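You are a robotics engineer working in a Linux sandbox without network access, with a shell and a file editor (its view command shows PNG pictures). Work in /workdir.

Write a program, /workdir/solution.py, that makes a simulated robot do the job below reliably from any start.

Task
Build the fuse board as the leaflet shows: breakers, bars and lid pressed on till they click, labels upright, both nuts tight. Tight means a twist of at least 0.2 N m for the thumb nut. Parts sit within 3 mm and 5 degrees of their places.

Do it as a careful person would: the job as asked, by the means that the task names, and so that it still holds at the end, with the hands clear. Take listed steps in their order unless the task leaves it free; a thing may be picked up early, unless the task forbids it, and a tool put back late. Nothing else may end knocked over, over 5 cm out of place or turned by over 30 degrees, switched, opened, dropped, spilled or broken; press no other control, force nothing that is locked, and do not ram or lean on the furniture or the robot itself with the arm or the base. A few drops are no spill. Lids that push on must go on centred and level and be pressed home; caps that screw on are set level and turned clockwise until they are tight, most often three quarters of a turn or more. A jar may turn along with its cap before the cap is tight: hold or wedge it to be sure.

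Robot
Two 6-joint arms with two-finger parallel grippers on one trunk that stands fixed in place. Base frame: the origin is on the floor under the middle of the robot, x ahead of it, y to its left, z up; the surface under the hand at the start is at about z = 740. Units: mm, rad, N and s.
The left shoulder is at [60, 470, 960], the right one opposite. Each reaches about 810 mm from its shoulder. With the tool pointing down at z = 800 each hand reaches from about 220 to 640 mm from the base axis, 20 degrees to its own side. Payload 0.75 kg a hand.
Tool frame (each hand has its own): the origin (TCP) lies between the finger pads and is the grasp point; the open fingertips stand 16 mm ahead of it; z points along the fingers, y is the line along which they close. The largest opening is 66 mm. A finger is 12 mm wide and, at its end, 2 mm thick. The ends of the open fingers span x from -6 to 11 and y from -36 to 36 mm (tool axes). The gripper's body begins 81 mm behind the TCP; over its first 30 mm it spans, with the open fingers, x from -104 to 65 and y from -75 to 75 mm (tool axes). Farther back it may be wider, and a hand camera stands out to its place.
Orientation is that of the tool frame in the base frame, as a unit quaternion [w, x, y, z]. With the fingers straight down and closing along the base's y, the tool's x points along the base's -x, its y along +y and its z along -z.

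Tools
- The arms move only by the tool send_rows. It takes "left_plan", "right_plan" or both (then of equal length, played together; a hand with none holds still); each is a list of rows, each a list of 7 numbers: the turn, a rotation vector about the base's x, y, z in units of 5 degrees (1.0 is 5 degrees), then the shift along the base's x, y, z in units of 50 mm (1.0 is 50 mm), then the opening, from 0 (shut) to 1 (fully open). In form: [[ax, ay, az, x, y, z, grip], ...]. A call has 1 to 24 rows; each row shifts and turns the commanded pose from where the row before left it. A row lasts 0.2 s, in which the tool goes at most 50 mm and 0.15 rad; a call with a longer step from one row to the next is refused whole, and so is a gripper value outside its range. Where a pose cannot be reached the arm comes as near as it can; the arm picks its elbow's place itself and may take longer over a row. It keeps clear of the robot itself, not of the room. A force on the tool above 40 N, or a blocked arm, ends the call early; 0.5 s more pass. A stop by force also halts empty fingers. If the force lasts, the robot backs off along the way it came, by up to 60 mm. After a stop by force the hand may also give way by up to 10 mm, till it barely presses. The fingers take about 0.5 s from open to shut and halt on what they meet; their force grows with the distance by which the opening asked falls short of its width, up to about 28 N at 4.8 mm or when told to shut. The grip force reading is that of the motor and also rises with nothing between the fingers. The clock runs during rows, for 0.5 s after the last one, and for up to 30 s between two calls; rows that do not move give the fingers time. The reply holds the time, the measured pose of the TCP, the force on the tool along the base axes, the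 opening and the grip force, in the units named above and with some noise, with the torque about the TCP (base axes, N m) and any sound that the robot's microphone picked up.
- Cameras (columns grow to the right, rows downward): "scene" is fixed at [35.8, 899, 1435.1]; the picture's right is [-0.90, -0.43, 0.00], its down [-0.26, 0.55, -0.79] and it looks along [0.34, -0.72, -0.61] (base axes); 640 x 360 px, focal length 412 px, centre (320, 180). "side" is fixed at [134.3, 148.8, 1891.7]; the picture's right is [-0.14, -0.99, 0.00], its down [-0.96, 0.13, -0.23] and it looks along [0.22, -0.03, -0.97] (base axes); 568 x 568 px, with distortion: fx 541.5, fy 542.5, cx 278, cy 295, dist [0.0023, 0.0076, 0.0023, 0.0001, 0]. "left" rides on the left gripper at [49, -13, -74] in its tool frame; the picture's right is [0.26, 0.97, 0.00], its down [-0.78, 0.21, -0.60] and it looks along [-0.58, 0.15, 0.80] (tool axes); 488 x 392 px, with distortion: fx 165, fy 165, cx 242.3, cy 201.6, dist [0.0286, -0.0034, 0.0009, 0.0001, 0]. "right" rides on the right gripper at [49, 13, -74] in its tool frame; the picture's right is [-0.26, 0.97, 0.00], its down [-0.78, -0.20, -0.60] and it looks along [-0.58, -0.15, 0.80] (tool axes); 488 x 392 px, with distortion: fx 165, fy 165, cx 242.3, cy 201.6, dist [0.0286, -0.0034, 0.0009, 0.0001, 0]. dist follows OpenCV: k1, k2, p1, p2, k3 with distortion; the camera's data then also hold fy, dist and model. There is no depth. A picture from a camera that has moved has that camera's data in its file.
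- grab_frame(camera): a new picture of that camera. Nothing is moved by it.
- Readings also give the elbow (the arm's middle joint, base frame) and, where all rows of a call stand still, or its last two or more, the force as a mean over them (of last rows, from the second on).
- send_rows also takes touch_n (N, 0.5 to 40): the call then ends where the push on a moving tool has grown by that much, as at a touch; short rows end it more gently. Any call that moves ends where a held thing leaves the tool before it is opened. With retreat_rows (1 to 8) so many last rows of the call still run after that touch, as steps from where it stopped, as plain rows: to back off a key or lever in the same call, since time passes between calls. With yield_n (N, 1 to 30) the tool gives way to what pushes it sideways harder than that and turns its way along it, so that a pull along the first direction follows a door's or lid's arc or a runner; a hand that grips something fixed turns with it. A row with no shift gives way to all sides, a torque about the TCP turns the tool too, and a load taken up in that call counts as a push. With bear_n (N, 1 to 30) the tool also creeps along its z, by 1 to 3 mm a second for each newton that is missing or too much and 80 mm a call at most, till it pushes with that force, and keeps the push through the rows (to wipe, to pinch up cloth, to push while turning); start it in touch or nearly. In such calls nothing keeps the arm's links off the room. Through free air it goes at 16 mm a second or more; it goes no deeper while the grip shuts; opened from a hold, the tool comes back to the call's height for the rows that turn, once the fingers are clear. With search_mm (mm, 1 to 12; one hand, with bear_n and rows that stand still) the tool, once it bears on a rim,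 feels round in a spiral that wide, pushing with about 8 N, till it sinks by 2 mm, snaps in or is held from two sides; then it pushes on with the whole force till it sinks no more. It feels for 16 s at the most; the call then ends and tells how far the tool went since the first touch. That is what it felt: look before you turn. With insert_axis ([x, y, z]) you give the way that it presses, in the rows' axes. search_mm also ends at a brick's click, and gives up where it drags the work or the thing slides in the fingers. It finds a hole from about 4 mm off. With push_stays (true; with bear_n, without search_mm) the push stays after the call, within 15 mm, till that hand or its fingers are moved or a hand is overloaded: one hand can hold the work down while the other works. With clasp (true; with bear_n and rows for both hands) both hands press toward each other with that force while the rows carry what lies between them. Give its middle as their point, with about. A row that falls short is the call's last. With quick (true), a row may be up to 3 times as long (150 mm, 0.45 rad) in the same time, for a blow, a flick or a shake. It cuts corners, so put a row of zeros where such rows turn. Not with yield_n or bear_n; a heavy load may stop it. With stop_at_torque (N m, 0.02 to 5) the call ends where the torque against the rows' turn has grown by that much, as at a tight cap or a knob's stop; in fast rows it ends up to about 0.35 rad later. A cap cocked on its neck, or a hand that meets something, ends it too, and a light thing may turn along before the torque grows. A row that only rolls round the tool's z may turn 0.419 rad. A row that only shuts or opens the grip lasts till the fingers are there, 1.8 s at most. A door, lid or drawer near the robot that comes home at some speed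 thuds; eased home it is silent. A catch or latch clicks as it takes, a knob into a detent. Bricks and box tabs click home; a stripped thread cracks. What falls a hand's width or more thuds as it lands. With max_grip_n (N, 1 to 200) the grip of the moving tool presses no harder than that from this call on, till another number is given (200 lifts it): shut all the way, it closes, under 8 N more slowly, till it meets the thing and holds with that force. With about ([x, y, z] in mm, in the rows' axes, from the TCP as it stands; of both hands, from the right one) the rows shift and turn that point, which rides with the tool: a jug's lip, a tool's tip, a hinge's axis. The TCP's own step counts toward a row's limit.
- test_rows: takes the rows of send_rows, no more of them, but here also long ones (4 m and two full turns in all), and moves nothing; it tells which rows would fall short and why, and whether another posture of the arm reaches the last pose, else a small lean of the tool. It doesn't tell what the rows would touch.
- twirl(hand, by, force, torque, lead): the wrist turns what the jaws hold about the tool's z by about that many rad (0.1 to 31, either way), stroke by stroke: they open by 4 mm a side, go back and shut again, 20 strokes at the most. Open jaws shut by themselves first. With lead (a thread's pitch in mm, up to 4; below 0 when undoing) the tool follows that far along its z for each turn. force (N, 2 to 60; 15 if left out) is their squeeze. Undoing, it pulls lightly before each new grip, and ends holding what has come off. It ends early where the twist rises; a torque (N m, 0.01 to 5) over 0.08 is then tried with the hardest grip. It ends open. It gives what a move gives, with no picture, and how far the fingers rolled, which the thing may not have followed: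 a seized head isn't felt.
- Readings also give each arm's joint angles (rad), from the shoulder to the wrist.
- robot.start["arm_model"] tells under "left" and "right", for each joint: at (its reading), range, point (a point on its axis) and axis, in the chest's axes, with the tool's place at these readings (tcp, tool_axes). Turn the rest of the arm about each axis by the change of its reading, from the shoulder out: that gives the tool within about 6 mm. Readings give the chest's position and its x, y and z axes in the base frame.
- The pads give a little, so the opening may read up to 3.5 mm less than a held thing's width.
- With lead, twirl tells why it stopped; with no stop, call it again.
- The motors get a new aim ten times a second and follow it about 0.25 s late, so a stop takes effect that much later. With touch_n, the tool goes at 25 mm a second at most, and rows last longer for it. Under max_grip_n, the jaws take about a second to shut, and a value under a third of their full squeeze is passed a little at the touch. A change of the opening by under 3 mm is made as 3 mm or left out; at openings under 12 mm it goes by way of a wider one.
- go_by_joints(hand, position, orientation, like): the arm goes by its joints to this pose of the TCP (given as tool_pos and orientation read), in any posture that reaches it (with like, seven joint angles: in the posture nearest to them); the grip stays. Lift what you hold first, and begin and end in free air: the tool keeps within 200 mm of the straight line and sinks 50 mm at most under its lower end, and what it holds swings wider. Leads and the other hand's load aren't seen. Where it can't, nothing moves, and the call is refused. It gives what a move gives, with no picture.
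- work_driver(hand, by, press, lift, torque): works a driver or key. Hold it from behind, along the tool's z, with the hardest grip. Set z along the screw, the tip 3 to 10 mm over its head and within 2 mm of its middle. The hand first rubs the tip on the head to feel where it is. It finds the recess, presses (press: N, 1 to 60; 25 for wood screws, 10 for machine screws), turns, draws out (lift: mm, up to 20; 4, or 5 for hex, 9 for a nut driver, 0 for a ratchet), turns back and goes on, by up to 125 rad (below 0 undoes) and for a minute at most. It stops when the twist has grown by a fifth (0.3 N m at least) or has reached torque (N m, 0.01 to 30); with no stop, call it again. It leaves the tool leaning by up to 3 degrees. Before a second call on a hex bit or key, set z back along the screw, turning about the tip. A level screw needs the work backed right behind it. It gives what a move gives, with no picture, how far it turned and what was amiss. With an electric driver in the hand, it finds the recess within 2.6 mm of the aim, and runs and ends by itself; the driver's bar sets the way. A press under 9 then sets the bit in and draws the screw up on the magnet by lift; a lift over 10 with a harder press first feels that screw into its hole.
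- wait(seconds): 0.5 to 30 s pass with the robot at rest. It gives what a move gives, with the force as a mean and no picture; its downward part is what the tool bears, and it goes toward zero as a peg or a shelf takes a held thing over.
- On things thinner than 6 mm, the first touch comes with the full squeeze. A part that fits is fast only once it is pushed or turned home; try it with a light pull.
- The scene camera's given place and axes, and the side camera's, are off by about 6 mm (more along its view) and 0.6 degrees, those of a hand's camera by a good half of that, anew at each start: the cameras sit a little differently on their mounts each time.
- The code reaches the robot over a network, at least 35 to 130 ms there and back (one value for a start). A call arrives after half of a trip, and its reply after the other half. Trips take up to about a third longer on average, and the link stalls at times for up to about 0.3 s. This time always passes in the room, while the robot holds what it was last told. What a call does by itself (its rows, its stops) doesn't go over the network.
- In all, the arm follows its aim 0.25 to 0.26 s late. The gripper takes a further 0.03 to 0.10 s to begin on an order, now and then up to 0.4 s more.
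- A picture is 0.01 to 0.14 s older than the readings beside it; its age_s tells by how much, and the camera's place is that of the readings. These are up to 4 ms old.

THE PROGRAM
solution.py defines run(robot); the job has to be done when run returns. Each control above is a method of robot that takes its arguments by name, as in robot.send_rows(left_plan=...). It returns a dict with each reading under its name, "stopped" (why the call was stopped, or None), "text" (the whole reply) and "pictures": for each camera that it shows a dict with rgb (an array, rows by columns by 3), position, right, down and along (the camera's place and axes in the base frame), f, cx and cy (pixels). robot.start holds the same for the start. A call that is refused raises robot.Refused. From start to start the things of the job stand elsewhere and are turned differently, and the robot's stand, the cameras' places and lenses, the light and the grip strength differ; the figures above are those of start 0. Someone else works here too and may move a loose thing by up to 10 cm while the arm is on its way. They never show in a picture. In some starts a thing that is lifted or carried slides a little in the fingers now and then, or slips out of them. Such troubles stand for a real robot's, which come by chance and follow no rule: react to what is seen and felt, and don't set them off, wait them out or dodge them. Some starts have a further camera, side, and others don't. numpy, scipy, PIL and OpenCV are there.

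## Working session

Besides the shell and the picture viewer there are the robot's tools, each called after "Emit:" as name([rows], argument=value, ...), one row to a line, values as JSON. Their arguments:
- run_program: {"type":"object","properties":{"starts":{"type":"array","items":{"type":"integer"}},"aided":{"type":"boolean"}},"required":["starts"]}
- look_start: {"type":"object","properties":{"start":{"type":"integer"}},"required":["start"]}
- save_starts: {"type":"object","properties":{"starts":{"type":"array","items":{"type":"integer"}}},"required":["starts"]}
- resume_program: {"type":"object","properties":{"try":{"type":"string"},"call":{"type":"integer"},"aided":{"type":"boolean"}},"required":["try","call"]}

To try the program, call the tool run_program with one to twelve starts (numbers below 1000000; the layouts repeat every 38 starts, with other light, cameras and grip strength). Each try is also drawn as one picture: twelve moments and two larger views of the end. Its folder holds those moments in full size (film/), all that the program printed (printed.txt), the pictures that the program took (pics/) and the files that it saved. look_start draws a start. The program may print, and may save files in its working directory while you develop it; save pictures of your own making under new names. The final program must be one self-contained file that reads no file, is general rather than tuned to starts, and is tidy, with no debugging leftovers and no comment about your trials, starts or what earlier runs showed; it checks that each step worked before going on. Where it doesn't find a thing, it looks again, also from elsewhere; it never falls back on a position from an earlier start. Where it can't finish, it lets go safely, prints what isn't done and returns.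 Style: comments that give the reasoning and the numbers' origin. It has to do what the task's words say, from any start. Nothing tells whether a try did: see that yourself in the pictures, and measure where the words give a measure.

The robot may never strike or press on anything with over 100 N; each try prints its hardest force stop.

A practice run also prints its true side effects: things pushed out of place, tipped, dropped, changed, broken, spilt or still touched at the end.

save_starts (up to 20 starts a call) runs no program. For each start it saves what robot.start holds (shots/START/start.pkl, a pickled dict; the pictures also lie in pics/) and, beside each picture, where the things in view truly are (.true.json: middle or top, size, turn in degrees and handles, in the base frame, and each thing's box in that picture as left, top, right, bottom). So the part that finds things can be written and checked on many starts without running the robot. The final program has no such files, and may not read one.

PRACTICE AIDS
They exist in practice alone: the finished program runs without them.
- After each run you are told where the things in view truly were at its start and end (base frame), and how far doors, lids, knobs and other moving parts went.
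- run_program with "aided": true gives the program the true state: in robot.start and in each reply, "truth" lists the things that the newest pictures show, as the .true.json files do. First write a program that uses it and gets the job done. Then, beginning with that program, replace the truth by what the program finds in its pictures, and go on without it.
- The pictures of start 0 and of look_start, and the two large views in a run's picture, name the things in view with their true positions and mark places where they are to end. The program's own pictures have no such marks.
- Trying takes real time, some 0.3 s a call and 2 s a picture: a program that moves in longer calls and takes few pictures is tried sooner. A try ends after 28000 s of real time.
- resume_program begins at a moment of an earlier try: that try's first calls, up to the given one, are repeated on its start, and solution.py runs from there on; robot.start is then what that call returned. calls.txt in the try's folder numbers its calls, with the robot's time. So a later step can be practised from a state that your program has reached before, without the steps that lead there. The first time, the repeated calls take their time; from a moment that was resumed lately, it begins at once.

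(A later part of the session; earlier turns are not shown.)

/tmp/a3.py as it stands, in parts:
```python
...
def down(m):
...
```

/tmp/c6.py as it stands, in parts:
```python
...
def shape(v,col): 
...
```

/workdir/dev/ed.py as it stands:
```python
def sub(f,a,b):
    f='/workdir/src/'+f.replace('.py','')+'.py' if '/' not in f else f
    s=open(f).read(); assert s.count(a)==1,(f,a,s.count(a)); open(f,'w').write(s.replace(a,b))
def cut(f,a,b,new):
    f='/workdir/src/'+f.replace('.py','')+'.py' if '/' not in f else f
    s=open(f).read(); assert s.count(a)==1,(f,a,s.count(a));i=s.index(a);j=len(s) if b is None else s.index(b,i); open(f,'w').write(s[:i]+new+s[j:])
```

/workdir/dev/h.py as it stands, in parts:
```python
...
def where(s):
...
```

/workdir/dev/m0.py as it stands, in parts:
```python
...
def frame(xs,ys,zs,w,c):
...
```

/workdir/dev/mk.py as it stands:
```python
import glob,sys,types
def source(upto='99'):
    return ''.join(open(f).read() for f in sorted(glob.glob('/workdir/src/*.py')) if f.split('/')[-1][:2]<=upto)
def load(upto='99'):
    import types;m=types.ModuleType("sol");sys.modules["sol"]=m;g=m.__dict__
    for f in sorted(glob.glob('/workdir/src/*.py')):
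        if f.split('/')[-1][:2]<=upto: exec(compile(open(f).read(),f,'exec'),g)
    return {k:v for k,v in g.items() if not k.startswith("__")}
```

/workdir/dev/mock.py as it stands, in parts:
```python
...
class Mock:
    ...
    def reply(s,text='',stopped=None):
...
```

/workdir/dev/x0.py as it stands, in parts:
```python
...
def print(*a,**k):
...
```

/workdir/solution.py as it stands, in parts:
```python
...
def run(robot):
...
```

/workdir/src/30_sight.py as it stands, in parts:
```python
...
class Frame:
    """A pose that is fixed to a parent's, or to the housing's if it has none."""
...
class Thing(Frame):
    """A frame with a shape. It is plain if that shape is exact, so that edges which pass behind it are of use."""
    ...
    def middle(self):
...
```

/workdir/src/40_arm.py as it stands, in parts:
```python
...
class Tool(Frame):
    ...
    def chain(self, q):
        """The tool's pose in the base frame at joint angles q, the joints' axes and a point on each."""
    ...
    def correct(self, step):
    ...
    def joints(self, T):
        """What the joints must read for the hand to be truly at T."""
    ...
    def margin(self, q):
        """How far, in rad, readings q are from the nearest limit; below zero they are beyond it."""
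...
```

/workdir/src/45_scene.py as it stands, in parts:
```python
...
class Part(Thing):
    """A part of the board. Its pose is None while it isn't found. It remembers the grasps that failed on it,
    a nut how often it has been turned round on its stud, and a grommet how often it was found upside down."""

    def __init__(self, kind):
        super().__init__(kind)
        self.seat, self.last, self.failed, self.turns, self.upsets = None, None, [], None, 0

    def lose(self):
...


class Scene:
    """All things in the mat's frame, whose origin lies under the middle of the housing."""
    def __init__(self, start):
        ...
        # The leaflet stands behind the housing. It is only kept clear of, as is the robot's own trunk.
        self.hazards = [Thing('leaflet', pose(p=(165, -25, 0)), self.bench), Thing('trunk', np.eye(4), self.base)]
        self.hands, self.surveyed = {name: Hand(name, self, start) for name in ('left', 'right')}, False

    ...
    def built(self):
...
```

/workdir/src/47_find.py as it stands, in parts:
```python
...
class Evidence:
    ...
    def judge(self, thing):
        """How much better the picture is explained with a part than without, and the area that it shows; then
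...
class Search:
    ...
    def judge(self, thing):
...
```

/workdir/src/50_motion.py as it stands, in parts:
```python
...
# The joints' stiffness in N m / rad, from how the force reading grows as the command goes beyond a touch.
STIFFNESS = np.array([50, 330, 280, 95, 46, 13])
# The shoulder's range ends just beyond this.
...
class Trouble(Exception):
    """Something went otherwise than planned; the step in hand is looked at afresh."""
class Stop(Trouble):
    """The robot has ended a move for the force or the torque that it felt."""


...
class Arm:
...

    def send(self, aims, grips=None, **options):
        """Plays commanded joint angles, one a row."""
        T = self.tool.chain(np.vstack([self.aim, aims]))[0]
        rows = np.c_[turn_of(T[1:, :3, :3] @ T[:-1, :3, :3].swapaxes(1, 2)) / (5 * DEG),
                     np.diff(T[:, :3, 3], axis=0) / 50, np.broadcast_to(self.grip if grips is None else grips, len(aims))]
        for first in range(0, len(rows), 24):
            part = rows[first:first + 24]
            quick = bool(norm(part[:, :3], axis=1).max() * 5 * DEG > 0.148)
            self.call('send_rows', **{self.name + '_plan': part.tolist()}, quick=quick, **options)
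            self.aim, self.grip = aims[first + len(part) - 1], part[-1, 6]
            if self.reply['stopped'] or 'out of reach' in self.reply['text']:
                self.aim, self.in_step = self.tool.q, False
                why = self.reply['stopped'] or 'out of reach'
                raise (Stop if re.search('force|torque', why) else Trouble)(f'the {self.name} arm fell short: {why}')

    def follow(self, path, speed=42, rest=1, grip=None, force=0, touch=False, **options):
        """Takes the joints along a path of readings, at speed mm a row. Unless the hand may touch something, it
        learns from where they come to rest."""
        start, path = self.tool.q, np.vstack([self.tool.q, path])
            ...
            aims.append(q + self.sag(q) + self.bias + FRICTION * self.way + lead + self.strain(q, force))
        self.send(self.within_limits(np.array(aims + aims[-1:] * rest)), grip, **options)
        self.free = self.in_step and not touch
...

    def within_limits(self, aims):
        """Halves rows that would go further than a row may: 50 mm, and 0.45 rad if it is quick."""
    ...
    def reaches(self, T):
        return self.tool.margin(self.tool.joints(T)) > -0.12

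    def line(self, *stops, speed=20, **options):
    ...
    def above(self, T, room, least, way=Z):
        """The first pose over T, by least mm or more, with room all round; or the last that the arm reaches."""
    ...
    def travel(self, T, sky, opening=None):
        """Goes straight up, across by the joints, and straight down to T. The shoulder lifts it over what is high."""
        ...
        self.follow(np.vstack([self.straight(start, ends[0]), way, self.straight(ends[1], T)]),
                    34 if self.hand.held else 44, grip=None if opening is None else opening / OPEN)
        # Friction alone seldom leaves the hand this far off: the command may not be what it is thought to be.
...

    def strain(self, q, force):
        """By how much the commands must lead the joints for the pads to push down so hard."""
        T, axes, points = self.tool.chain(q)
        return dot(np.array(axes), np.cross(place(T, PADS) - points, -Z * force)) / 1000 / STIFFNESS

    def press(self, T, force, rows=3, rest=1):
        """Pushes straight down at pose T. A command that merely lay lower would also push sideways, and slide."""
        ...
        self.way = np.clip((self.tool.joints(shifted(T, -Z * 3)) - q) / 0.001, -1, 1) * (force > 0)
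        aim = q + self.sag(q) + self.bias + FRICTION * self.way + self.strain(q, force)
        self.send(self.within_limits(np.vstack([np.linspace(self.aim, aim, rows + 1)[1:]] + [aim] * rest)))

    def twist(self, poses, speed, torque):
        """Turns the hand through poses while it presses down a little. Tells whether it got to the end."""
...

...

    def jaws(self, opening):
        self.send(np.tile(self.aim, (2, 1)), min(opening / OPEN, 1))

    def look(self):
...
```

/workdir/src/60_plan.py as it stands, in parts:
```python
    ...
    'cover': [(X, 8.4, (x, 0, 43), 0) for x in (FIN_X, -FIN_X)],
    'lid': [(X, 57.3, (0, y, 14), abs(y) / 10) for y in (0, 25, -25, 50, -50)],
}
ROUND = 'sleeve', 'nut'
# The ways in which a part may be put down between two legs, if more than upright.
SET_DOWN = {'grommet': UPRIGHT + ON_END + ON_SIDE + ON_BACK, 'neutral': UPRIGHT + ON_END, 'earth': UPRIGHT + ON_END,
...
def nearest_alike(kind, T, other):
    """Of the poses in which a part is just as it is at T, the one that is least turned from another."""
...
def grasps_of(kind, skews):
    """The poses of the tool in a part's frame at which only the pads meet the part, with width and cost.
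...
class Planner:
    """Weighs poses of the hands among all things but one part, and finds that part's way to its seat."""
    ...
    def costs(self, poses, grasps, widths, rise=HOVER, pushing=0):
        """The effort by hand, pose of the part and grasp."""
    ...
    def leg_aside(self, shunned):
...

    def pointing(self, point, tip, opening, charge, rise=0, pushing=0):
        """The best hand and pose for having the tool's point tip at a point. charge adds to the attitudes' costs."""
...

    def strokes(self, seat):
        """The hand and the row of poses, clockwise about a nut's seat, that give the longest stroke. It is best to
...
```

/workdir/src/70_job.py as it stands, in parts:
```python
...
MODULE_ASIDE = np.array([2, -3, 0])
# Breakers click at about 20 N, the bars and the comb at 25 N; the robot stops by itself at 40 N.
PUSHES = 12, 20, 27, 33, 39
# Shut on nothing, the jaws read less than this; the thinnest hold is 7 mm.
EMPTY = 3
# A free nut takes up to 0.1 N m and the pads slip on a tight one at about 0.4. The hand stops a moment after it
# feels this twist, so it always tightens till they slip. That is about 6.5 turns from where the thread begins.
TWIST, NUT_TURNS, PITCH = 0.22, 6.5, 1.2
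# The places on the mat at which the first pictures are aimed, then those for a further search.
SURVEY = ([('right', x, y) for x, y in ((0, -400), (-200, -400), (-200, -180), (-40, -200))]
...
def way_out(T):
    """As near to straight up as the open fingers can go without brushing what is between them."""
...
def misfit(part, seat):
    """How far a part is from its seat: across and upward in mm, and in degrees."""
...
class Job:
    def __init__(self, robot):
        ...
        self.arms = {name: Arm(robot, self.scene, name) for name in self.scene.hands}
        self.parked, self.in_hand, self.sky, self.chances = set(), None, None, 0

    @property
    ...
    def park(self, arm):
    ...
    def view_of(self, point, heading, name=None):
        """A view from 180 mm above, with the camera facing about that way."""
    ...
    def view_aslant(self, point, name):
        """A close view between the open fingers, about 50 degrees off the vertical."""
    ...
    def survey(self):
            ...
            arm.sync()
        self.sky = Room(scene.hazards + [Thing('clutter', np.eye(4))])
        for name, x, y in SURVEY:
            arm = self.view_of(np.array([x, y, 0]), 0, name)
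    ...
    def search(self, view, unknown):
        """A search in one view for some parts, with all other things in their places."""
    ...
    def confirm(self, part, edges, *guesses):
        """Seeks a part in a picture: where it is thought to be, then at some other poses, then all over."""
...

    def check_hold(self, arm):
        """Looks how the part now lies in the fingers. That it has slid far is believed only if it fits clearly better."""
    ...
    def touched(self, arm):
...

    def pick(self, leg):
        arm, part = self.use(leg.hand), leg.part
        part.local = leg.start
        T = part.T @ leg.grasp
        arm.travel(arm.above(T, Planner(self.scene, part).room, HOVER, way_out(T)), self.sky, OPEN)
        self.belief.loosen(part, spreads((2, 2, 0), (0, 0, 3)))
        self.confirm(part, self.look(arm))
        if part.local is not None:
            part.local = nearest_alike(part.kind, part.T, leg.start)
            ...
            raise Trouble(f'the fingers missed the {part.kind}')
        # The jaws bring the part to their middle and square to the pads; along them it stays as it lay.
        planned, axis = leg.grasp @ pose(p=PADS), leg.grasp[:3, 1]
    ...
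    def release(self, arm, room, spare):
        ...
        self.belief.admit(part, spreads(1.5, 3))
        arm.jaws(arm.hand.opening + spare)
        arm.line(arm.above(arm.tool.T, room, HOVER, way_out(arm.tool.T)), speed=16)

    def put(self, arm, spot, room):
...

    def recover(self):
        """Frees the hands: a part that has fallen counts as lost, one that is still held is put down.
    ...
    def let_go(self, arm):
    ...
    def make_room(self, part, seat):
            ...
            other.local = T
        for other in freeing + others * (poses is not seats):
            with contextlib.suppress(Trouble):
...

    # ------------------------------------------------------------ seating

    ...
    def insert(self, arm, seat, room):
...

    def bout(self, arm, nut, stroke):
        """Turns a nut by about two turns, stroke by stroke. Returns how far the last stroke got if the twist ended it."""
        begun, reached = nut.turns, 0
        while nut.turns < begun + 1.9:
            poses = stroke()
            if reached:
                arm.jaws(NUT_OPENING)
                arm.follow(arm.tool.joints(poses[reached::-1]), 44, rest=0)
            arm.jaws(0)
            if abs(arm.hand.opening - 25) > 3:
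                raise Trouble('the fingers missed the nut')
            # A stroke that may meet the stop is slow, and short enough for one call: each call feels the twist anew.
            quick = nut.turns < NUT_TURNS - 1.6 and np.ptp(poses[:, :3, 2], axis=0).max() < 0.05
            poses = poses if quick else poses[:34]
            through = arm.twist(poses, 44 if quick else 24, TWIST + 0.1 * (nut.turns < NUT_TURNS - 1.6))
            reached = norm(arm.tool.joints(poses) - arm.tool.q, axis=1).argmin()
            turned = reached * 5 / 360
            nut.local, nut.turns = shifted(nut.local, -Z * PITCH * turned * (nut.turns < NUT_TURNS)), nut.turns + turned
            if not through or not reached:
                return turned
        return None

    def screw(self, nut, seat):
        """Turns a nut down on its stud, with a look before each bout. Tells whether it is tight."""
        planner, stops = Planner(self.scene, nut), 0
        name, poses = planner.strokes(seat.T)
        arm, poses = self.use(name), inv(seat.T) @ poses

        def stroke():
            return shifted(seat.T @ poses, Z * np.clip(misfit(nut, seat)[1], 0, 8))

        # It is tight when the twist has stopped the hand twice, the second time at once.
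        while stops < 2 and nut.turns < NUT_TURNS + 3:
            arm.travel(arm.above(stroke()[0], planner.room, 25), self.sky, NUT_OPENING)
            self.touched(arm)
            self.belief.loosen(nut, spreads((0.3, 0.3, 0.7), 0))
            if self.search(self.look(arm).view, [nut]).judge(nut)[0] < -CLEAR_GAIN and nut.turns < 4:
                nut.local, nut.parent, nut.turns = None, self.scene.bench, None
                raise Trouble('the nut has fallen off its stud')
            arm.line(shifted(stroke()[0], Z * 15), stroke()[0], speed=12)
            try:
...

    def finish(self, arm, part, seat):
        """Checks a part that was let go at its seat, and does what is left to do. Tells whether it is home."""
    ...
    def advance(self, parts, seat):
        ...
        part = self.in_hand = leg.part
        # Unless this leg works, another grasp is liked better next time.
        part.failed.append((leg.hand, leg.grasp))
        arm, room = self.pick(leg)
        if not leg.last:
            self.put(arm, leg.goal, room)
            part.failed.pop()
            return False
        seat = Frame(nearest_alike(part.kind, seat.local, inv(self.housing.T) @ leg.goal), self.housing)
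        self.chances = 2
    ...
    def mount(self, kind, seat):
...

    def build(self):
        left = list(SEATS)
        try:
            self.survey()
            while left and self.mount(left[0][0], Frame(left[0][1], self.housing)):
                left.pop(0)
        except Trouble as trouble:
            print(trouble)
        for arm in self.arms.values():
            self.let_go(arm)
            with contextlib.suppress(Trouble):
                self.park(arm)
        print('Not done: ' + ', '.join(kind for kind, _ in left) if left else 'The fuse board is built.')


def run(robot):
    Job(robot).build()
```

```bash
cd /workdir; grep -n "class Frame" -A50 src/*.py | cut -d- -f3- | head -90; grep -n "class Relief" -A40 src/47_find.py | head -70; grep -n "170" src/47_find.py; grep -n "def trials" -A26 src/47_find.py
```

```text
src/30_sight.py:5:class Frame:
    """A pose that is fixed to a parent's, or to the housing's if it has none."""

    def __init__(self, local=None, parent=None):
        self.local, self.parent = local, parent

    @property
    def T(self):
        return self.local if self.parent is None else self.parent.T @ self.local

    @property
    def mean(self):
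        """All that a correction changes."""
        return self.local

    @mean.setter
    def mean(self, value):
        self.local = value

    def correct(self, step):
        self.local = nudged(self.local, step)

    def twists(self):
        """How each number of a correction moves this frame: the shift at the origin and the turn, by columns."""
        axes = np.eye(3) if self.parent is None else self.parent.T[:3, :3]
        return np.block([[axes, np.cross(self.T[:3, 3], axes.T).T], [np.zeros((3, 3)), axes]])


class Thing(Frame):
    """A frame with a shape. It is plain if that shape is exact, so that edges which pass behind it are of use."""

    def __init__(self, kind, local=None, parent=None, plain=True):
        super().__init__(local, parent)
        self.kind, self.shape, self.plain = kind, SHAPES[kind], plain

    @property
    def middle(self):
        return place(self.T, self.shape.middle)


def camera_pose(picture):
    """Where a picture's camera is said to be in the base frame, with x to the right, y down and z along."""
    axes = np.array([picture['right'], picture['down'], picture['along']], float).T
    return pose(Rotation.from_matrix(axes).as_matrix(), picture['position'])


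class View:
    """One picture, with the frame of its camera and the things that only this picture shows: the fingers."""

    def __init__(self, picture, camera, gain, riders=()):
        self.raw = np.asarray(picture['rgb'], np.uint8)
46:class Relief:
47-    """The height of the table and of some things on it, on a grid of 1 mm that reaches from trunk to leaflet."""
48-
49-    def __init__(self, things):
50-        self.corner = np.array([-440, -640])
51-        self.map = np.full((760, 1320), MAT[2][0], np.float32)
52-        pieces = [place(thing.T, corners) for thing in things
53-                  for corners, solid in zip(thing.shape.corners, thing.shape.solid) if solid]
54-        for corners in sorted(pieces, key=lambda corners: corners[:, 2].max()):
55-            outline = cv2.convexHull(((corners[:, :2] - self.corner)[:, ::-1] * 16).astype(np.int32))
56-            cv2.fillConvexPoly(self.map, outline, corners[:, 2].max(), cv2.LINE_4, 4)
57-
58-    def cells(self, points):
59-        return tuple(np.clip(points[..., k] - self.corner[k] + 0.5, 0, self.map.shape[k] - 1).astype(np.int32)
60-                     for k in (0, 1))
61-
62-    def under(self, points):
63-        return self.map[self.cells(points)]
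64-
65-    def footing(self, shape, poses):
66-        """Points on a shape and the ground under them, 2 mm inward: a part may lie right beside a step."""
67-        points = place(poses, shape.skin)
68-        return points, self.under(points + 2 * unit((place(poses, shape.middle)[..., None, :] - points) * (1, 1, 0)))
69-
70-    def level(self, shape, poses):
71-        return np.ptp(self.footing(shape, poses)[1], axis=-1) < 1
72-
73-    def settle(self, shape, rests, poses):
74-        """Poses let down till the shape touches. On level ground it also falls into the nearest way of resting."""
75-        ups = np.array(rests)[:, 2]
76-        up = np.einsum('kij,kj->ki', poses[:, :3, :3], ups[(poses[:, 2, :3] @ ups.T).argmax(1)])
77-        turn = unit(np.cross(up, Z)) * (np.arccos(np.clip(up[:, 2], -1, 1)) * self.level(shape, poses))[:, None]
78-        poses = nudged(poses @ pose(p=shape.middle), np.c_[0 * turn, turn]) @ pose(p=-shape.middle)
79-        points, ground = self.footing(shape, poses)
80-        return shifted(poses, Z * (ground - points[..., 2]).max(-1)[:, None])
81-
82-
83-def pixel_worth(depth):
84-    """A close view tells more than a far one, but far less than its many pixels would have it."""
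85-    return np.minimum(depth / 250, 1) ** 1.5
86-
210:        return poses[(x > TABLE[0][0] - 10) & (x < 170) & (y > TABLE[1][0]) & (y < TABLE[1][1])]
195:    def trials(self, kind, count):
196-        """Resting poses that put a spot of the kind's telltale paint on a pixel of that paint."""
197-        shape, poses = SHAPES[kind], [np.zeros((0, 4, 4))]
198-        marks = shape.spots[shape.tints == COLOUR[TELLTALE[kind]]]
199-        for e in self.evidence:
200-            rays, grounds = e.seeds(TELLTALE[kind], count)
201-            if not len(rays):
202-                continue
203-            rays, grounds = (np.repeat(a, min(count // len(a), 30), 0) for a in (rays, grounds))
204-            R = spin(2, dice.uniform(0, 7, len(rays))) @ dice.choice(self.rests[kind], len(rays))
205-            T = pose(R, Z * (np.clip(grounds, -8, 80) - (R @ shape.hull.T)[:, 2].min(1))[:, None])
206-            mark, eye = place(T, dice.choice(marks, len(rays))[:, None])[:, 0], e.view.T[:3, 3]
207-            poses.append(shifted(T, eye + rays * ((mark[:, 2] - eye[2]) / rays[:, 2])[:, None] - mark))
208-        poses = np.vstack(poses)
209-        x, y, _ = place(poses, shape.middle).T
210-        return poses[(x > TABLE[0][0] - 10) & (x < 170) & (y > TABLE[1][0]) & (y < TABLE[1][1])]
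211-
212-    def polish(self, kind, poses):
213-        """The resting pose near the given ones that explains the pictures best."""
214-        shape, rests = SHAPES[kind], self.rests[kind]
215-        centre, back = pose(p=shape.middle), pose(p=-shape.middle)
216-
217-        def settle(middles):
218-            return self.relief.settle(shape, rests, middles @ back) @ centre
219-
220-        def score(middles):
221-            # Of two poses that fit alike, the one that tips less is the likelier.
```

```bash
cd /workdir; cat > /tmp/b1.py <<'E'
import sys,glob,pickle;sys.path[:0]=['/workdir/dev']
import mk;globals().update(mk.load())
import os
for n in range(38):
    f=f'/workdir/dev/found{n}.pkl'
    if not os.path.exists(f): continue
    F=pickle.load(open(f,'rb'));o=place(inv(F[-1][1]),np.zeros(3))
    s=[]
    for k,T in F[:-1]:
        if T is None: s.append(k+' lost');continue
        h=place(T,SHAPES[k].hull)
        if h[:,2].min()<-3: s.append('%s%s'%(k,place(T,SHAPES[k].middle).round().astype(int).tolist()))
    print(n,o.round(),s)
E
./py /tmp/b1.py; ls dev; ls shots | tr '\n' ' '
```

```text
0 [533. 101. 745.] ['grommet[-254, 181, 0]', 'grommet[-244, 90, 7]', 'trip[-248, -25, 15]', 'sleeve[-245, -105, 13]', 'nut[-20, -412, 4]']
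1 [531. 104. 750.] ['main[111, -412, 18]']
2 [628.  58. 751.] ['grommet[-246, 127, 10]', 'grommet[-238, 8, 11]', 'earth[-244, -217, 6]', 'main[-239, -297, 17]', 'blank[6, -422, 6]', 'sleeve lost', 'nut[-169, -418, 0]']
3 [533.  94. 752.] ['neutral[-246, 27, 3]', 'sleeve[-136, -428, 0]', 'nut[-242, -42, 4]']
5 [528.  99. 746.] ['earth[-239, -121, 5]', 'blank[-164, -416, 6]', 'sleeve[-225, -425, 0]', 'nut lost']
7 [533. 102. 748.] ['grommet[-244, 114, 3]', 'earth[-244, -180, 2]', 'main[118, -401, 19]', 'blank[-63, -416, 7]', 'sleeve[8, -415, 12]']
8 [578.  -3. 743.] ['grommet[-254, 100, 0]', 'earth[-38, -418, 4]', 'main[126, -335, 16]']
9 [534. 100. 747.] ['sleeve[-264, -297, 0]', 'nut[-241, -168, 3]']
14 [583.  46. 750.] ['grommet[-249, -84, -2]', 'grommet[-247, 104, 8]', 'main[86, -407, 16]', 'blank[-233, -164, 9]', 'nut[13, -415, 2]', 'lid[-215, 390, 12]']
15 [530.  53. 748.] ['main[126, -346, 16]', 'comb[-262, -3, -4]', 'nut[-68, -418, 2]']
16 [533.  94. 751.] ['blank[-149, -421, 6]', 'nut[-63, -414, 1]']
37 [530. 205. 750.] ['grommet[-255, -147, -1]', 'earth[-244, -78, 2]', 'nut[-26, -417, 0]']
__pycache__
ba0.py
camT.pkl
ed.py
ex0.py
found0.pkl
found1.pkl
found14.pkl
found15.pkl
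found16.pkl
found2.pkl
found3.pkl
found37.pkl
found5.pkl
found7.pkl
found8.pkl
found9.pkl
fp.json
h.py
k0.py
lg.sh
m0.py
mk.py
mock.py
mounts.pkl
objT.pkl
ov.py
ovs.py
p1.py
p1.sh
p2.py
p3.py
pr2.json
pr3.json
pv.py
q.py
st.pkl
st2.pkl
st3.pkl
sv.py
t1.py
t10.py
t11.py
t12.py
t13.py
t14.py
t15.py
t2.py
t20.py
t21.py
t22.py
t23.py
t24.py
t25.py
t26.py
t27.py
t28.py
t29.py
t3.py
t30.py
t4.py
t5.py
t6.py
t7.py
t8.py
t9.py
u1.py
u2.py
u3.py
u4.py
u5.py
u6.py
v0.py
vw.py
x0.py
zoom.py
0 1 10 11 12 13 14 15 16 17 18 19 2 20 21 22 23 24 25 26 27 28 29 3 30 31 32 33 34 35 36 37 4 5 6 7 8 9 
```

```bash
cd /workdir; rm -rf src_014; cp -r src src_014; cat > /tmp/e1.py <<'E'
import sys;sys.path.insert(0,'/workdir/dev')
from ed import *
# ---- arm
sub('50_motion','STIFFNESS = np.array([50, 330,','STIFFNESS = np.array([190, 330,')
sub('50_motion','''    """The robot has ended a move for the force or the torque that it felt."""''','''    """The robot has ended a move for the force that it felt."""''')
sub('50_motion','''                self.aim, self.in_step = self.tool.q, False
                why = self.reply['stopped'] or 'out of reach'
                raise (Stop if re.search('force|torque', why) else Trouble)(f'the {self.name} arm fell short: {why}')
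''','''                self.aim, self.in_step = self.tool.q + self.sag(self.tool.q), False
                why = self.reply['stopped'] or 'out of reach'
                raise (Stop if 'force' in why else Trouble)(f'the {self.name} arm fell short: {why}')
''')
sub('50_motion','''    def send(self, aims, grips=None, **options):
        """Plays commanded joint angles, one a row."""
        T = self.tool.chain(np.vstack([self.aim, aims]))[0]
        rows = np.c_[turn_of(T[1:, :3, :3] @ T[:-1, :3, :3].swapaxes(1, 2)) / (5 * DEG),
                     np.diff(T[:, :3, 3], axis=0) / 50, np.broadcast_to(self.grip if grips is None else grips, len(aims))]
''','''    def send(self, aims, opening=None):
        """Plays commanded joint angles, one a row."""
        T = self.tool.chain(np.vstack([self.aim, aims]))[0]
        rows = np.c_[turn_of(T[1:, :3, :3] @ T[:-1, :3, :3].swapaxes(1, 2)) / (5 * DEG),
                     np.diff(T[:, :3, 3], axis=0) / 50,
                     np.full(len(aims), self.grip if opening is None else min(opening / OPEN, 1))]
''')
sub('50_motion',"quick=quick, **options)","quick=quick)")
sub('50_motion','''    def follow(self, path, speed=42, rest=1, grip=None, force=0, touch=False, **options):
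        """Takes the joints along a path of readings, at speed mm a row. Unless the hand may touch something, it
        learns from where they come to rest."""''','''    def follow(self, path, speed=42, pause=0, rest=1, opening=None, force=np.zeros(3), touch=False):
        """Takes the joints along a path of readings, at speed mm a row, with some still rows before and after.
        Unless the hand may touch something, it learns from where they come to rest."""''')
sub('50_motion',"self.send(self.within_limits(np.array(aims + aims[-1:] * rest)), grip, **options)","self.send(self.within_limits(np.array([self.aim] * pause + aims + aims[-1:] * rest)), opening)")
sub('50_motion','''        return self.tool.margin(self.tool.joints(T)) > -0.12
''','''        """Whether a pose is nearly within the limits, or at least no further beyond them than the hand is now."""
        return self.tool.margin(self.tool.joints(T)) > min(-0.12, self.tool.margin(self.tool.q) - 0.02)
''')
sub('50_motion',"grip=None if opening is None else opening / OPEN)","opening=opening)")
sub('50_motion','''for the pads to push down so hard."""''','''for the pads to push with a force."""''')
sub('50_motion',"- points, -Z * force)) / 1000","- points, force)) / 1000")
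sub('50_motion',"FRICTION * self.way + self.strain(q, force)\n        self.send","FRICTION * self.way + self.strain(q, -Z * force)\n        self.send")
cut('50_motion','    def twist(self','    @property\n    def load','')
sub('50_motion','''    def jaws(self, opening):
        self.send(np.tile(self.aim, (2, 1)), min(opening / OPEN, 1))
''','''    @property
    def twist(self):
        """The torque on the hand against a turn that is clockwise from above."""
        return self.reply[self.name + '_wrist_torque'][2]

    def jaws(self, opening):
        self.send(np.tile(self.aim, (2, 1)), opening)
''')
# ---- frames, scene
sub('30_sight','''    def correct(self, step):
        self.local = nudged(self.local, step)
''','''    def correct(self, step):
        self.local = nudged(self.local, step)

    def fix_to(self, parent):
        self.local, self.parent = inv(parent.T) @ self.T, parent
''')
sub('45_scene','''    """A part of the board. Its pose is None while it isn't found. It remembers the grasps that failed on it,
    a nut how often it has been turned round on its stud, and a grommet how often it was found upside down."""
''','''    """A part of the board. Its pose is None while it isn't found. It remembers the grasps that failed on it."""
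''')
sub('45_scene','''        self.seat, self.last, self.failed, self.turns, self.upsets = None, None, [], None, 0
''','''        self.seat, self.last, self.failed = None, None, []
        # For a grommet: how often it was found upside down.
        self.upsets = 0
        # For a nut: its turns on the stud, how often running it has turned hard, and how often it was seen down.
        self.turns, self.hard, self.downs = None, 0, 0
''')
sub('45_scene','''        self.hazards = [Thing('leaflet', pose(p=(165, -25, 0)), self.bench), Thing('trunk', np.eye(4), self.base)]
''','''        self.leaflet = Thing('leaflet', pose(p=(165, -25, 0)), self.bench)
        self.hazards = [self.leaflet, Thing('trunk', np.eye(4), self.base)]
''')
sub('45_scene','''    @property
    def lost(self):''','''    @property
    def beside_mat(self):
        return [part for part in self.loose if place(part.T, part.shape.hull)[:, 2].min() < -3]

    @property
    def lost(self):''')
sub('47_find','(x < 170)','(x < 240)')
# ---- planner
sub('60_plan','''for y in (0, 25, -25, 50, -50)],
''','''for y in (0, 25, -25, 50, -50)],
    # The mat's friction acts about the trough's middle, so the mat hardly turns when it is dragged by that.
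    'housing': [(X, 17.2, (TROUGH_X, y, z), abs(y) / 10 + z / 4) for y in range(-45, 46, 15) for z in (22, 27, 32)],
''')
sub('60_plan','''    def pointing(self, point,''','''    def haul(self, handle, shift):
        """The hand, grasp and width for dragging a thing by a shift. All round it moves along."""
        grasps, widths, charges = grasps_of(handle.kind, ())
        ends = shifted(handle.T @ grasps, shift)
        slack = np.array([hand.tool.slack(ends, HOVER)[0] for hand in self.scene.hands.values()])
        total = np.where(slack > 0, self.costs(handle.T, grasps, widths, HOVER, 0.5) + charges, np.inf)
        if not np.isfinite(total).any():
            raise Trouble(f'no hand can drag the {handle.kind}')
        h, g = np.unravel_index(total.argmin(), total.shape)
        return self.names[h], grasps[g], widths[g]

    def pointing(self, point,''')
# ---- job
sub('70_job','PUSHES = 12, 20, 27, 33, 39','PUSHES = 12, 20, 28, 36, 44, 52')
sub('70_job','# Breakers click at about 20 N, the bars and the comb at 25 N; the robot stops by itself at 40 N.','''# Breakers click at about 20 N, the bars, the comb and the lid at 25 N. Friction in the joints takes a third off
# these pushes, and the robot stops by itself at 40 N.''')
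cut('70_job','# A free nut takes up to','# The places on the mat at','''# The twist reads up to 0.19 N m on a free nut and 0.26 or more on a tight one, on which the pads then slip.
# That is about 6.2 turns from where the nut stands on the thread's end.
TWIST, NUT_TURNS, PITCH = 0.24, 6.2, 1.2
# At full stretch the arms are too weak to click a bar in. They are strong enough if the housing is no further
# ahead than this, and either in front of the robot's middle or at least so far to one side.
NEAR_X, NEAR_Y = 530, 100
''')
sub('70_job','''        self.sky = Room(scene.hazards + [Thing('clutter', np.eye(4))])
        for name, x, y in SURVEY''','''        for name, x, y in SURVEY''')
sub('70_job','''        self.parked, self.in_hand, self.sky, self.chances = set(), None, None, 0
''','''        self.parked, self.in_hand, self.chances = set(), None, 0

    @property
    def sky(self):
        """The room for long moves: above all that may stand on the table."""
        return Room(self.scene.hazards + [Thing('clutter', np.eye(4))])
''')
sub('70_job','''    def check_hold(self, arm):''','''    def revisit(self, part):
        """Goes to look at a part. Tells whether it is where it was thought to be."""
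        T = part.T
        self.belief.loosen(part, spreads(2, 3))
        self.confirm(part, self.look(self.view_of(part.middle, dice.uniform(0, 7))))
        return part.local is not None and norm(gap(T, nearest_alike(part.kind, part.T, T)) / spreads(4, 8)) < 1

    def check_hold(self, arm):''')
cut('70_job','    def pick(self, leg):','        # The jaws bring the part to their middle','''    def grip(self, arm, T, width, room):
        """Comes down to T from above it and shuts the jaws on something so wide. Returns how far they were open."""
        leeway = room.leeway(T[None], np.array([min(width + PLAY, OPEN)]))[0]
        # The spare room is shared between the fingers' insides and outsides.
        opening, height = width + PLAY + (0, 2, 4, 7, 10)[leeway], (arm.tool.T - T)[:3, 3] @ way_out(T)
        arm.line(shifted(T, way_out(T) * 0.75 * height), speed=10, opening=opening)
        arm.line(T, speed=10)
        if norm(gap(arm.tool.T, T)[:3]) > 2:
            arm.line(T, speed=10)
        blocked = norm(gap(arm.tool.T, T)[:3]) > 4.5
        if not blocked:
            arm.jaws(0)
        # The pads give by up to 3.5 mm.
        if blocked or not -5 < arm.hand.opening - width < 3:
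            self.withdraw(arm, opening, room)
            raise Trouble('the fingers missed their hold')

    def withdraw(self, arm, opening, room):
        arm.jaws(opening)
        arm.line(arm.above(arm.tool.T, room, HOVER, way_out(arm.tool.T)), speed=16)

    def pick(self, leg):
        arm, part = self.use(leg.hand), leg.part
        part.local = leg.start
        # Unless this leg works, another grasp is liked better next time.
        part.failed.append((leg.hand, leg.grasp))
        T = part.T @ leg.grasp
        arm.travel(arm.above(T, Planner(self.scene, part).room, HOVER, way_out(T)), self.sky, OPEN)
        self.belief.loosen(part, spreads((2, 2, 0), (0, 0, 3)))
        self.confirm(part, self.look(arm))
        if part.local is not None:
            part.local = nearest_alike(part.kind, part.T, leg.start)
        if part.local is None or (np.abs(gap(T, part.T @ leg.grasp)) > spreads(10, 12)).any():
            raise Trouble(f'the {part.kind} is not where it was')
        room = Planner(self.scene, part).room
        self.grip(arm, part.T @ leg.grasp, leg.width, room)
''')
sub('70_job',' something so wide. Returns how far they were open."""',' something so wide."""')
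sub('70_job','''        arm.jaws(arm.hand.opening + spare)
        arm.line(arm.above(arm.tool.T, room, HOVER, way_out(arm.tool.T)), speed=16)
''','''        self.withdraw(arm, arm.hand.opening + spare, room)
''')
sub('70_job','''    def recover(self):''','''    def carry(self, leg):
        """Takes a part to another place on the mat."""
        before, self.in_hand = self.in_hand, leg.part
        try:
            arm, room = self.pick(leg)
            self.put(arm, leg.goal, room)
            leg.part.failed.pop()
        finally:
            self.in_hand = before

    def set_aside(self, parts, point):
        """Takes the first of some parts that can be moved away from a point. Tells whether there was one."""
        for part in parts:
            try:
                leg = Planner(self.scene, part).leg_aside(point)
            except Trouble:
                continue
            self.carry(leg)
            return True
        return False

    def recover(self):''')
sub('70_job','''        T = part.T
        self.belief.loosen(part, spreads(2, 3))
        self.confirm(part, self.look(self.view_of(part.middle, dice.uniform(0, 7))))
        if part.local is None or norm(gap(T, nearest_alike(part.kind, part.T, T)) / spreads(4, 8)) > 1:
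            raise''','''        if not self.revisit(part):
            raise''')
cut('70_job','        for other in freeing + others','    # ------------------------------------------------------------ seating','''        if not self.set_aside(freeing + others * (poses is not seats), point):
            raise Trouble(f'no hand can bring the {part.kind} to its seat')

    # ------------------------------------------------------------ sliding the mat

    def way_to(self, goal):
        """The level shift that takes the mat's origin to a place given in the base frame."""
        return place(self.scene.base.T, goal) * (1, 1, 0)

    def drag(self, arm, handle, grasp, goal):
        """Drags the mat by a thing on it, with a look after each step. The soft joints have to be led by a pull,
        which grows till the mat follows, at 15 to 20 N. A push downward keeps the housing between its stops."""
        base, way, pull = self.scene.base, unit(self.way_to(goal)), 8
        for _ in range(24):
            left, start = self.way_to(goal), arm.tool.T
            if left @ way < 5 or pull > 40:
                return
            step = unit(left) * min(norm(left), 15)
            try:
                arm.line(shifted(handle.T @ grasp, step), speed=5, force=unit(step) * pull - Z * 9, touch=True)
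            finally:
                moved = (arm.tool.T - start)[:3, 3] * (1, 1, 0)
                base.local = shifted(base.local, -moved)
                self.belief.loosen(base, spreads((0.3, 0.3, 0), (0, 0, 0.05)) * (norm(moved) + 3), handle.middle)
                self.touched(arm)
                arm.look()
            pull += 4 * ((left - self.way_to(goal)) @ unit(step) < 0.5 * norm(step))

    def slide(self, handle, goal):
        """Takes hold of a thing that is fast on the mat, and slides the mat. What is beside it stays behind."""
        scene, planner = self.scene, Planner(self.scene)
        name, grasp, width = planner.haul(handle, self.way_to(goal))
        arm, T = self.use(name), handle.T @ grasp
        arm.travel(arm.above(T, planner.room, HOVER, way_out(T)), self.sky, OPEN)
        self.look(arm)
        self.grip(arm, handle.T @ grasp, width, planner.room)
        staying = [scene.table, scene.leaflet] + scene.beside_mat
        for thing in staying:
            thing.fix_to(scene.base)
        try:
            self.drag(arm, handle, grasp, goal)
            arm.press(arm.tool.T, 0, rest=0)
        finally:
            for thing in staying:
                thing.fix_to(scene.bench)
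            self.withdraw(arm, width + PLAY + 2, Planner(scene).room)
        self.belief.loosen(self.housing, spreads((1, 1, 0), (0, 0, 0.4)))
        self.look(arm)
        for part in staying[2:]:
            if part.local is not None:
                self.revisit(part)

    def move_mat(self, handle, goal):
        """Brings the mat to within 20 mm of a place. What it could push off the table's edge is first put on it."""
        for _ in range(14):
            if norm(self.way_to(goal)) < 20:
                return
            at_edge = [part for part in self.scene.beside_mat if part.middle[0] < MAT[0][0] + 30 and len(part.failed) < 4]
            try:
                if not self.set_aside(at_edge, self.housing.middle):
                    self.slide(handle, goal)
            except Trouble as trouble:
                print(f'mat: {trouble}')
                self.recover()

''')
cut('70_job','    def bout(self','    def finish(self','''    def bout(self, arm, nut, stroke):
        """Turns a nut by about two turns, stroke by stroke, or till it has turned hard twice running."""
        begun = nut.turns
        while True:
            poses = stroke()
            late, speed = nut.turns + len(poses) / 72 > NUT_TURNS - 0.6, 44 if poses[0, 2, 2] < -0.99 else 34
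            # Near the end, the twist is read every 25 degrees. Till the thread has caught, the nut is pressed down.
            pieces, force = np.array_split(poses[1:], (len(poses) - 1) // 5 if late else 1), -Z * 4 * (nut.turns < 1.5)
            for piece in pieces:
                # A tight nut may roll out of the pads of a leaning hand, which ends the move; that counts as hard.
                hard, nut.hard = nut.hard, nut.hard + late
                arm.follow(arm.tool.joints(piece), speed, 2 * (piece is pieces[0]), opening=0, force=force, touch=True)
                nut.hard = (hard + 1) * (arm.twist > TWIST)
                if abs(arm.hand.opening - 25) > 3:
                    raise Trouble('the fingers missed the nut')
                nut.local = shifted(nut.local, -Z * PITCH * len(piece) / 72 * (nut.turns < NUT_TURNS))
                nut.turns += len(piece) / 72
                if nut.hard > 1:
                    return
            if force.any():
                arm.press(arm.tool.T, 0, rows=1, rest=0)
            if nut.turns > begun + 1.9:
                return
            arm.follow(arm.tool.joints(stroke()[::-1]), 44, pause=2, rest=0, opening=NUT_OPENING)

    def screw(self, nut, seat):
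        """Turns a nut down on its stud, with a look before each bout. Tells whether it is tight."""
        planner = Planner(self.scene, nut)
        name, poses = planner.strokes(seat.T)
        arm, poses = self.use(name), inv(seat.T) @ poses

        def stroke():
            return shifted(seat.T @ poses, Z * np.clip(misfit(nut, seat)[1], 0, 8))

        while nut.hard < 2 and nut.turns < NUT_TURNS + 1.5:
            arm.travel(arm.above(stroke()[0], planner.room, 25), self.sky, NUT_OPENING)
            self.touched(arm)
            self.belief.loosen(nut, spreads((0.3, 0.3, 0.7), 0))
            if self.search(self.look(arm).view, [nut]).judge(nut)[0] < -CLEAR_GAIN and nut.turns < 4:
                nut.local, nut.parent, nut.turns = None, self.scene.bench, None
                raise Trouble('the nut has fallen off its stud')
            arm.line(shifted(stroke()[0], Z * 15), stroke()[0], speed=12)
            try:
                self.bout(arm, nut, stroke)
            finally:
                arm.jaws(NUT_OPENING)
                arm.line(shifted(arm.tool.T, Z * 28), speed=14)
        hard, nut.hard = nut.hard > 1, 0
        if hard and nut.turns > NUT_TURNS - 0.7:
            return True
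        # The count and the twist disagree, so its height decides. If it stays down however far the hand turns,
        # then weak pads slip on it.
        self.belief.loosen(nut, spreads((0, 0, 4), 0))
        self.look(self.view_aslant(nut.middle, name))
        up = misfit(nut, seat)[1]
        nut.turns, nut.downs = NUT_TURNS - max(up, 0) / PITCH, nut.downs + (up < 1.5)
        if up > 6 and not hard:
            # It has not caught the thread.
            nut.local, nut.parent, nut.turns = nut.T, self.scene.bench, None
            self.belief.admit(nut, spreads(2, 3))
        return up < 1.5 and (hard or nut.downs > 1)

''')
sub('70_job','''        # Unless this leg works, another grasp is liked better next time.
        part.failed.append((leg.hand, leg.grasp))
        arm, room = self.pick(leg)
        if not leg.last:
            self.put(arm, leg.goal, room)
            part.failed.pop()
            return False
''','''        if not leg.last:
            self.carry(leg)
            return False
        arm, room = self.pick(leg)
''')
cut('70_job','    def build(self):','def run(robot)','''    def build(self):
        left, scene = list(SEATS), self.scene
        try:
            self.survey()
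            x, y, z = home = inv(scene.base.T)[:3, 3]
            aside = 0 if abs(y) < NEAR_Y / 4 else np.sign(y) * max(abs(y), NEAR_Y)
            self.move_mat(self.housing, np.array([min(x, NEAR_X), aside, z]))
            while left and self.mount(left[0][0], Frame(left[0][1], self.housing)):
                left.pop(0)
            # The mat goes back where it was, by a fin of the cover if that is on.
            self.move_mat(next((thing for thing in scene.built if thing.kind == 'cover'), self.housing), home)
        except Trouble as trouble:
            print(trouble)
        for arm in self.arms.values():
            self.let_go(arm)
            with contextlib.suppress(Trouble):
                self.park(arm)
        print('Not done: ' + ', '.join(kind for kind, _ in left) if left else 'The fuse board is built.')


''')
E
./py /tmp/e1.py && grep -n "grip=\|stop_at\|\.sky =" src/*.py; cat > /tmp/tm.py <<'E'
import sys,time;sys.path[:0]=['/workdir/dev']
import mk;globals().update(mk.load())
import lib0,pickle
np.set_printoptions(precision=1,suppress=True,linewidth=200)
S=Scene(lib0.load(0))
t=time.time();r=Room(S.hazards+[Thing('clutter',np.eye(4))]);print('room',time.time()-t)
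t=time.time();g=grasps_of('housing',());print(len(g[0]),time.time()-t)
lean=lambda T:int(np.arccos(-T[2,2].clip(-1,1))/DEG+.5)
for off,shift in[((0,-50),(0,50)),((50,0),(-50,0)),((50,50),(-50,0)),((50,-50),(-50,50)),((50,-100),(-50,0)),((100,-50),(-100,50)),((108,-58),(-108,58)),((58,-100),(-58,0))]:
  for cover in(0,1):
    o=np.array(off)+np.array(shift)*cover
    S.base.local=pose(p=(-530-o[0],-100-o[1],-748))
    for p,(k,T) in zip(S.parts,SEATS): p.local,p.parent=(T if cover else None),S.housing
    H=[p for p in S.parts if p.kind=='cover'][0] if cover else S.housing
    try:
        P=Planner(S);n,g,w=P.haul(H,np.r_[shift,0]*(1-2*cover));T=H.T@g;t=S.hands[n].tool
        print(off,cover,n,place(g,PADS),lean(T),'leeway',P.room.leeway(T[None],np.array([w+PLAY])),t.joints(T).round(2).tolist(),t.joints(shifted(T,np.r_[shift,0]*(1-2*cover))).round(2).tolist())
    except Trouble as e: print(off,cover,e)
E
./py /tmp/tm.py
```

```text
room 0.03656888008117676
546 0.929574728012085
(0, -50) 0 left [-50.4   0.   22. ] 23 leeway [2] [0.68, 0.9, 1.15, 0.4, 0.88, 2.03] [0.6, 0.8, 1.35, 0.45, 0.82, 1.89]
(0, -50) 1 left [-54.8   0.   43. ] 8 leeway [2] [0.69, 0.79, 1.13, 0.11, 1.14, 2.22] [0.75, 0.93, 0.85, 0.1, 1.27, 2.3]
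(50, 0) 0 left [-50.4   0.   22. ] 23 leeway [2] [0.55, 0.94, 1.06, 0.41, 0.97, 1.92] [0.6, 0.8, 1.35, 0.45, 0.82, 1.89]
(50, 0) 1 left [-54.8   0.   43. ] 8 leeway [2] [0.69, 0.79, 1.13, 0.11, 1.14, 2.22] [0.63, 0.97, 0.78, 0.11, 1.32, 2.18]
(50, 50) 0 left [-50.4   0.   22. ] 15 leeway [2] [0.51, 0.88, 1.15, 0.27, 1.0, 1.95] [0.56, 0.74, 1.42, 0.29, 0.86, 1.95]
(50, 50) 1 left [-54.8   0.   43. ] 8 leeway [2] [0.61, 0.68, 1.33, 0.12, 1.06, 2.12] [0.56, 0.83, 1.04, 0.12, 1.2, 2.09]
(50, -50) 0 left [-50.4   0.   22. ] 38 leeway [2] [0.55, 1.0, 1.04, 0.74, 0.87, 1.7] [0.52, 0.79, 1.49, 0.91, 0.73, 1.43]
(50, -50) 1 left [-54.8   0.   43. ] 15 leeway [2] [0.65, 0.74, 1.25, 0.25, 1.01, 2.1] [0.66, 1.07, 0.6, 0.21, 1.31, 2.2]
(50, -100) 0 left [-50.4  15.   22. ] 45 leeway [2] [0.58, 1.07, 0.97, 0.91, 0.85, 1.61] [0.63, 0.93, 1.27, 1.05, 0.72, 1.45]
(50, -100) 1 left [-54.8   0.   43. ] 30 leeway [2] [0.72, 0.89, 1.04, 0.49, 0.92, 2.04] [0.66, 1.09, 0.63, 0.45, 1.12, 2.1]
(100, -50) 0 left [-50.4  30.   22. ] 45 leeway [2] [0.43, 1.13, 0.85, 0.88, 0.99, 1.56] [0.43, 0.77, 1.6, 1.16, 0.78, 1.12]
(100, -50) 1 left [-54.8   0.   43. ] 38 leeway [2] [0.53, 0.68, 1.51, 0.84, 0.79, 1.54] [0.51, 1.12, 0.63, 0.63, 1.12, 1.88]
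(108, -58) 0 left [-50.4  45.   22. ] 45 leeway [2] [0.42, 1.15, 0.8, 0.87, 1.01, 1.57] [0.4, 0.76, 1.63, 1.16, 0.79, 1.09]
(108, -58) 1 no hand can drag the cover
(58, -100) 0 left [-50.4  15.   22. ] 45 leeway [2] [0.57, 1.1, 0.9, 0.89, 0.87, 1.63] [0.63, 0.93, 1.27, 1.05, 0.72, 1.45]
(58, -100) 1 left [-54.8   0.   43. ] 30 leeway [2] [0.72, 0.89, 1.04, 0.49, 0.92, 2.04] [0.65, 1.15, 0.52, 0.44, 1.17, 2.11]
```

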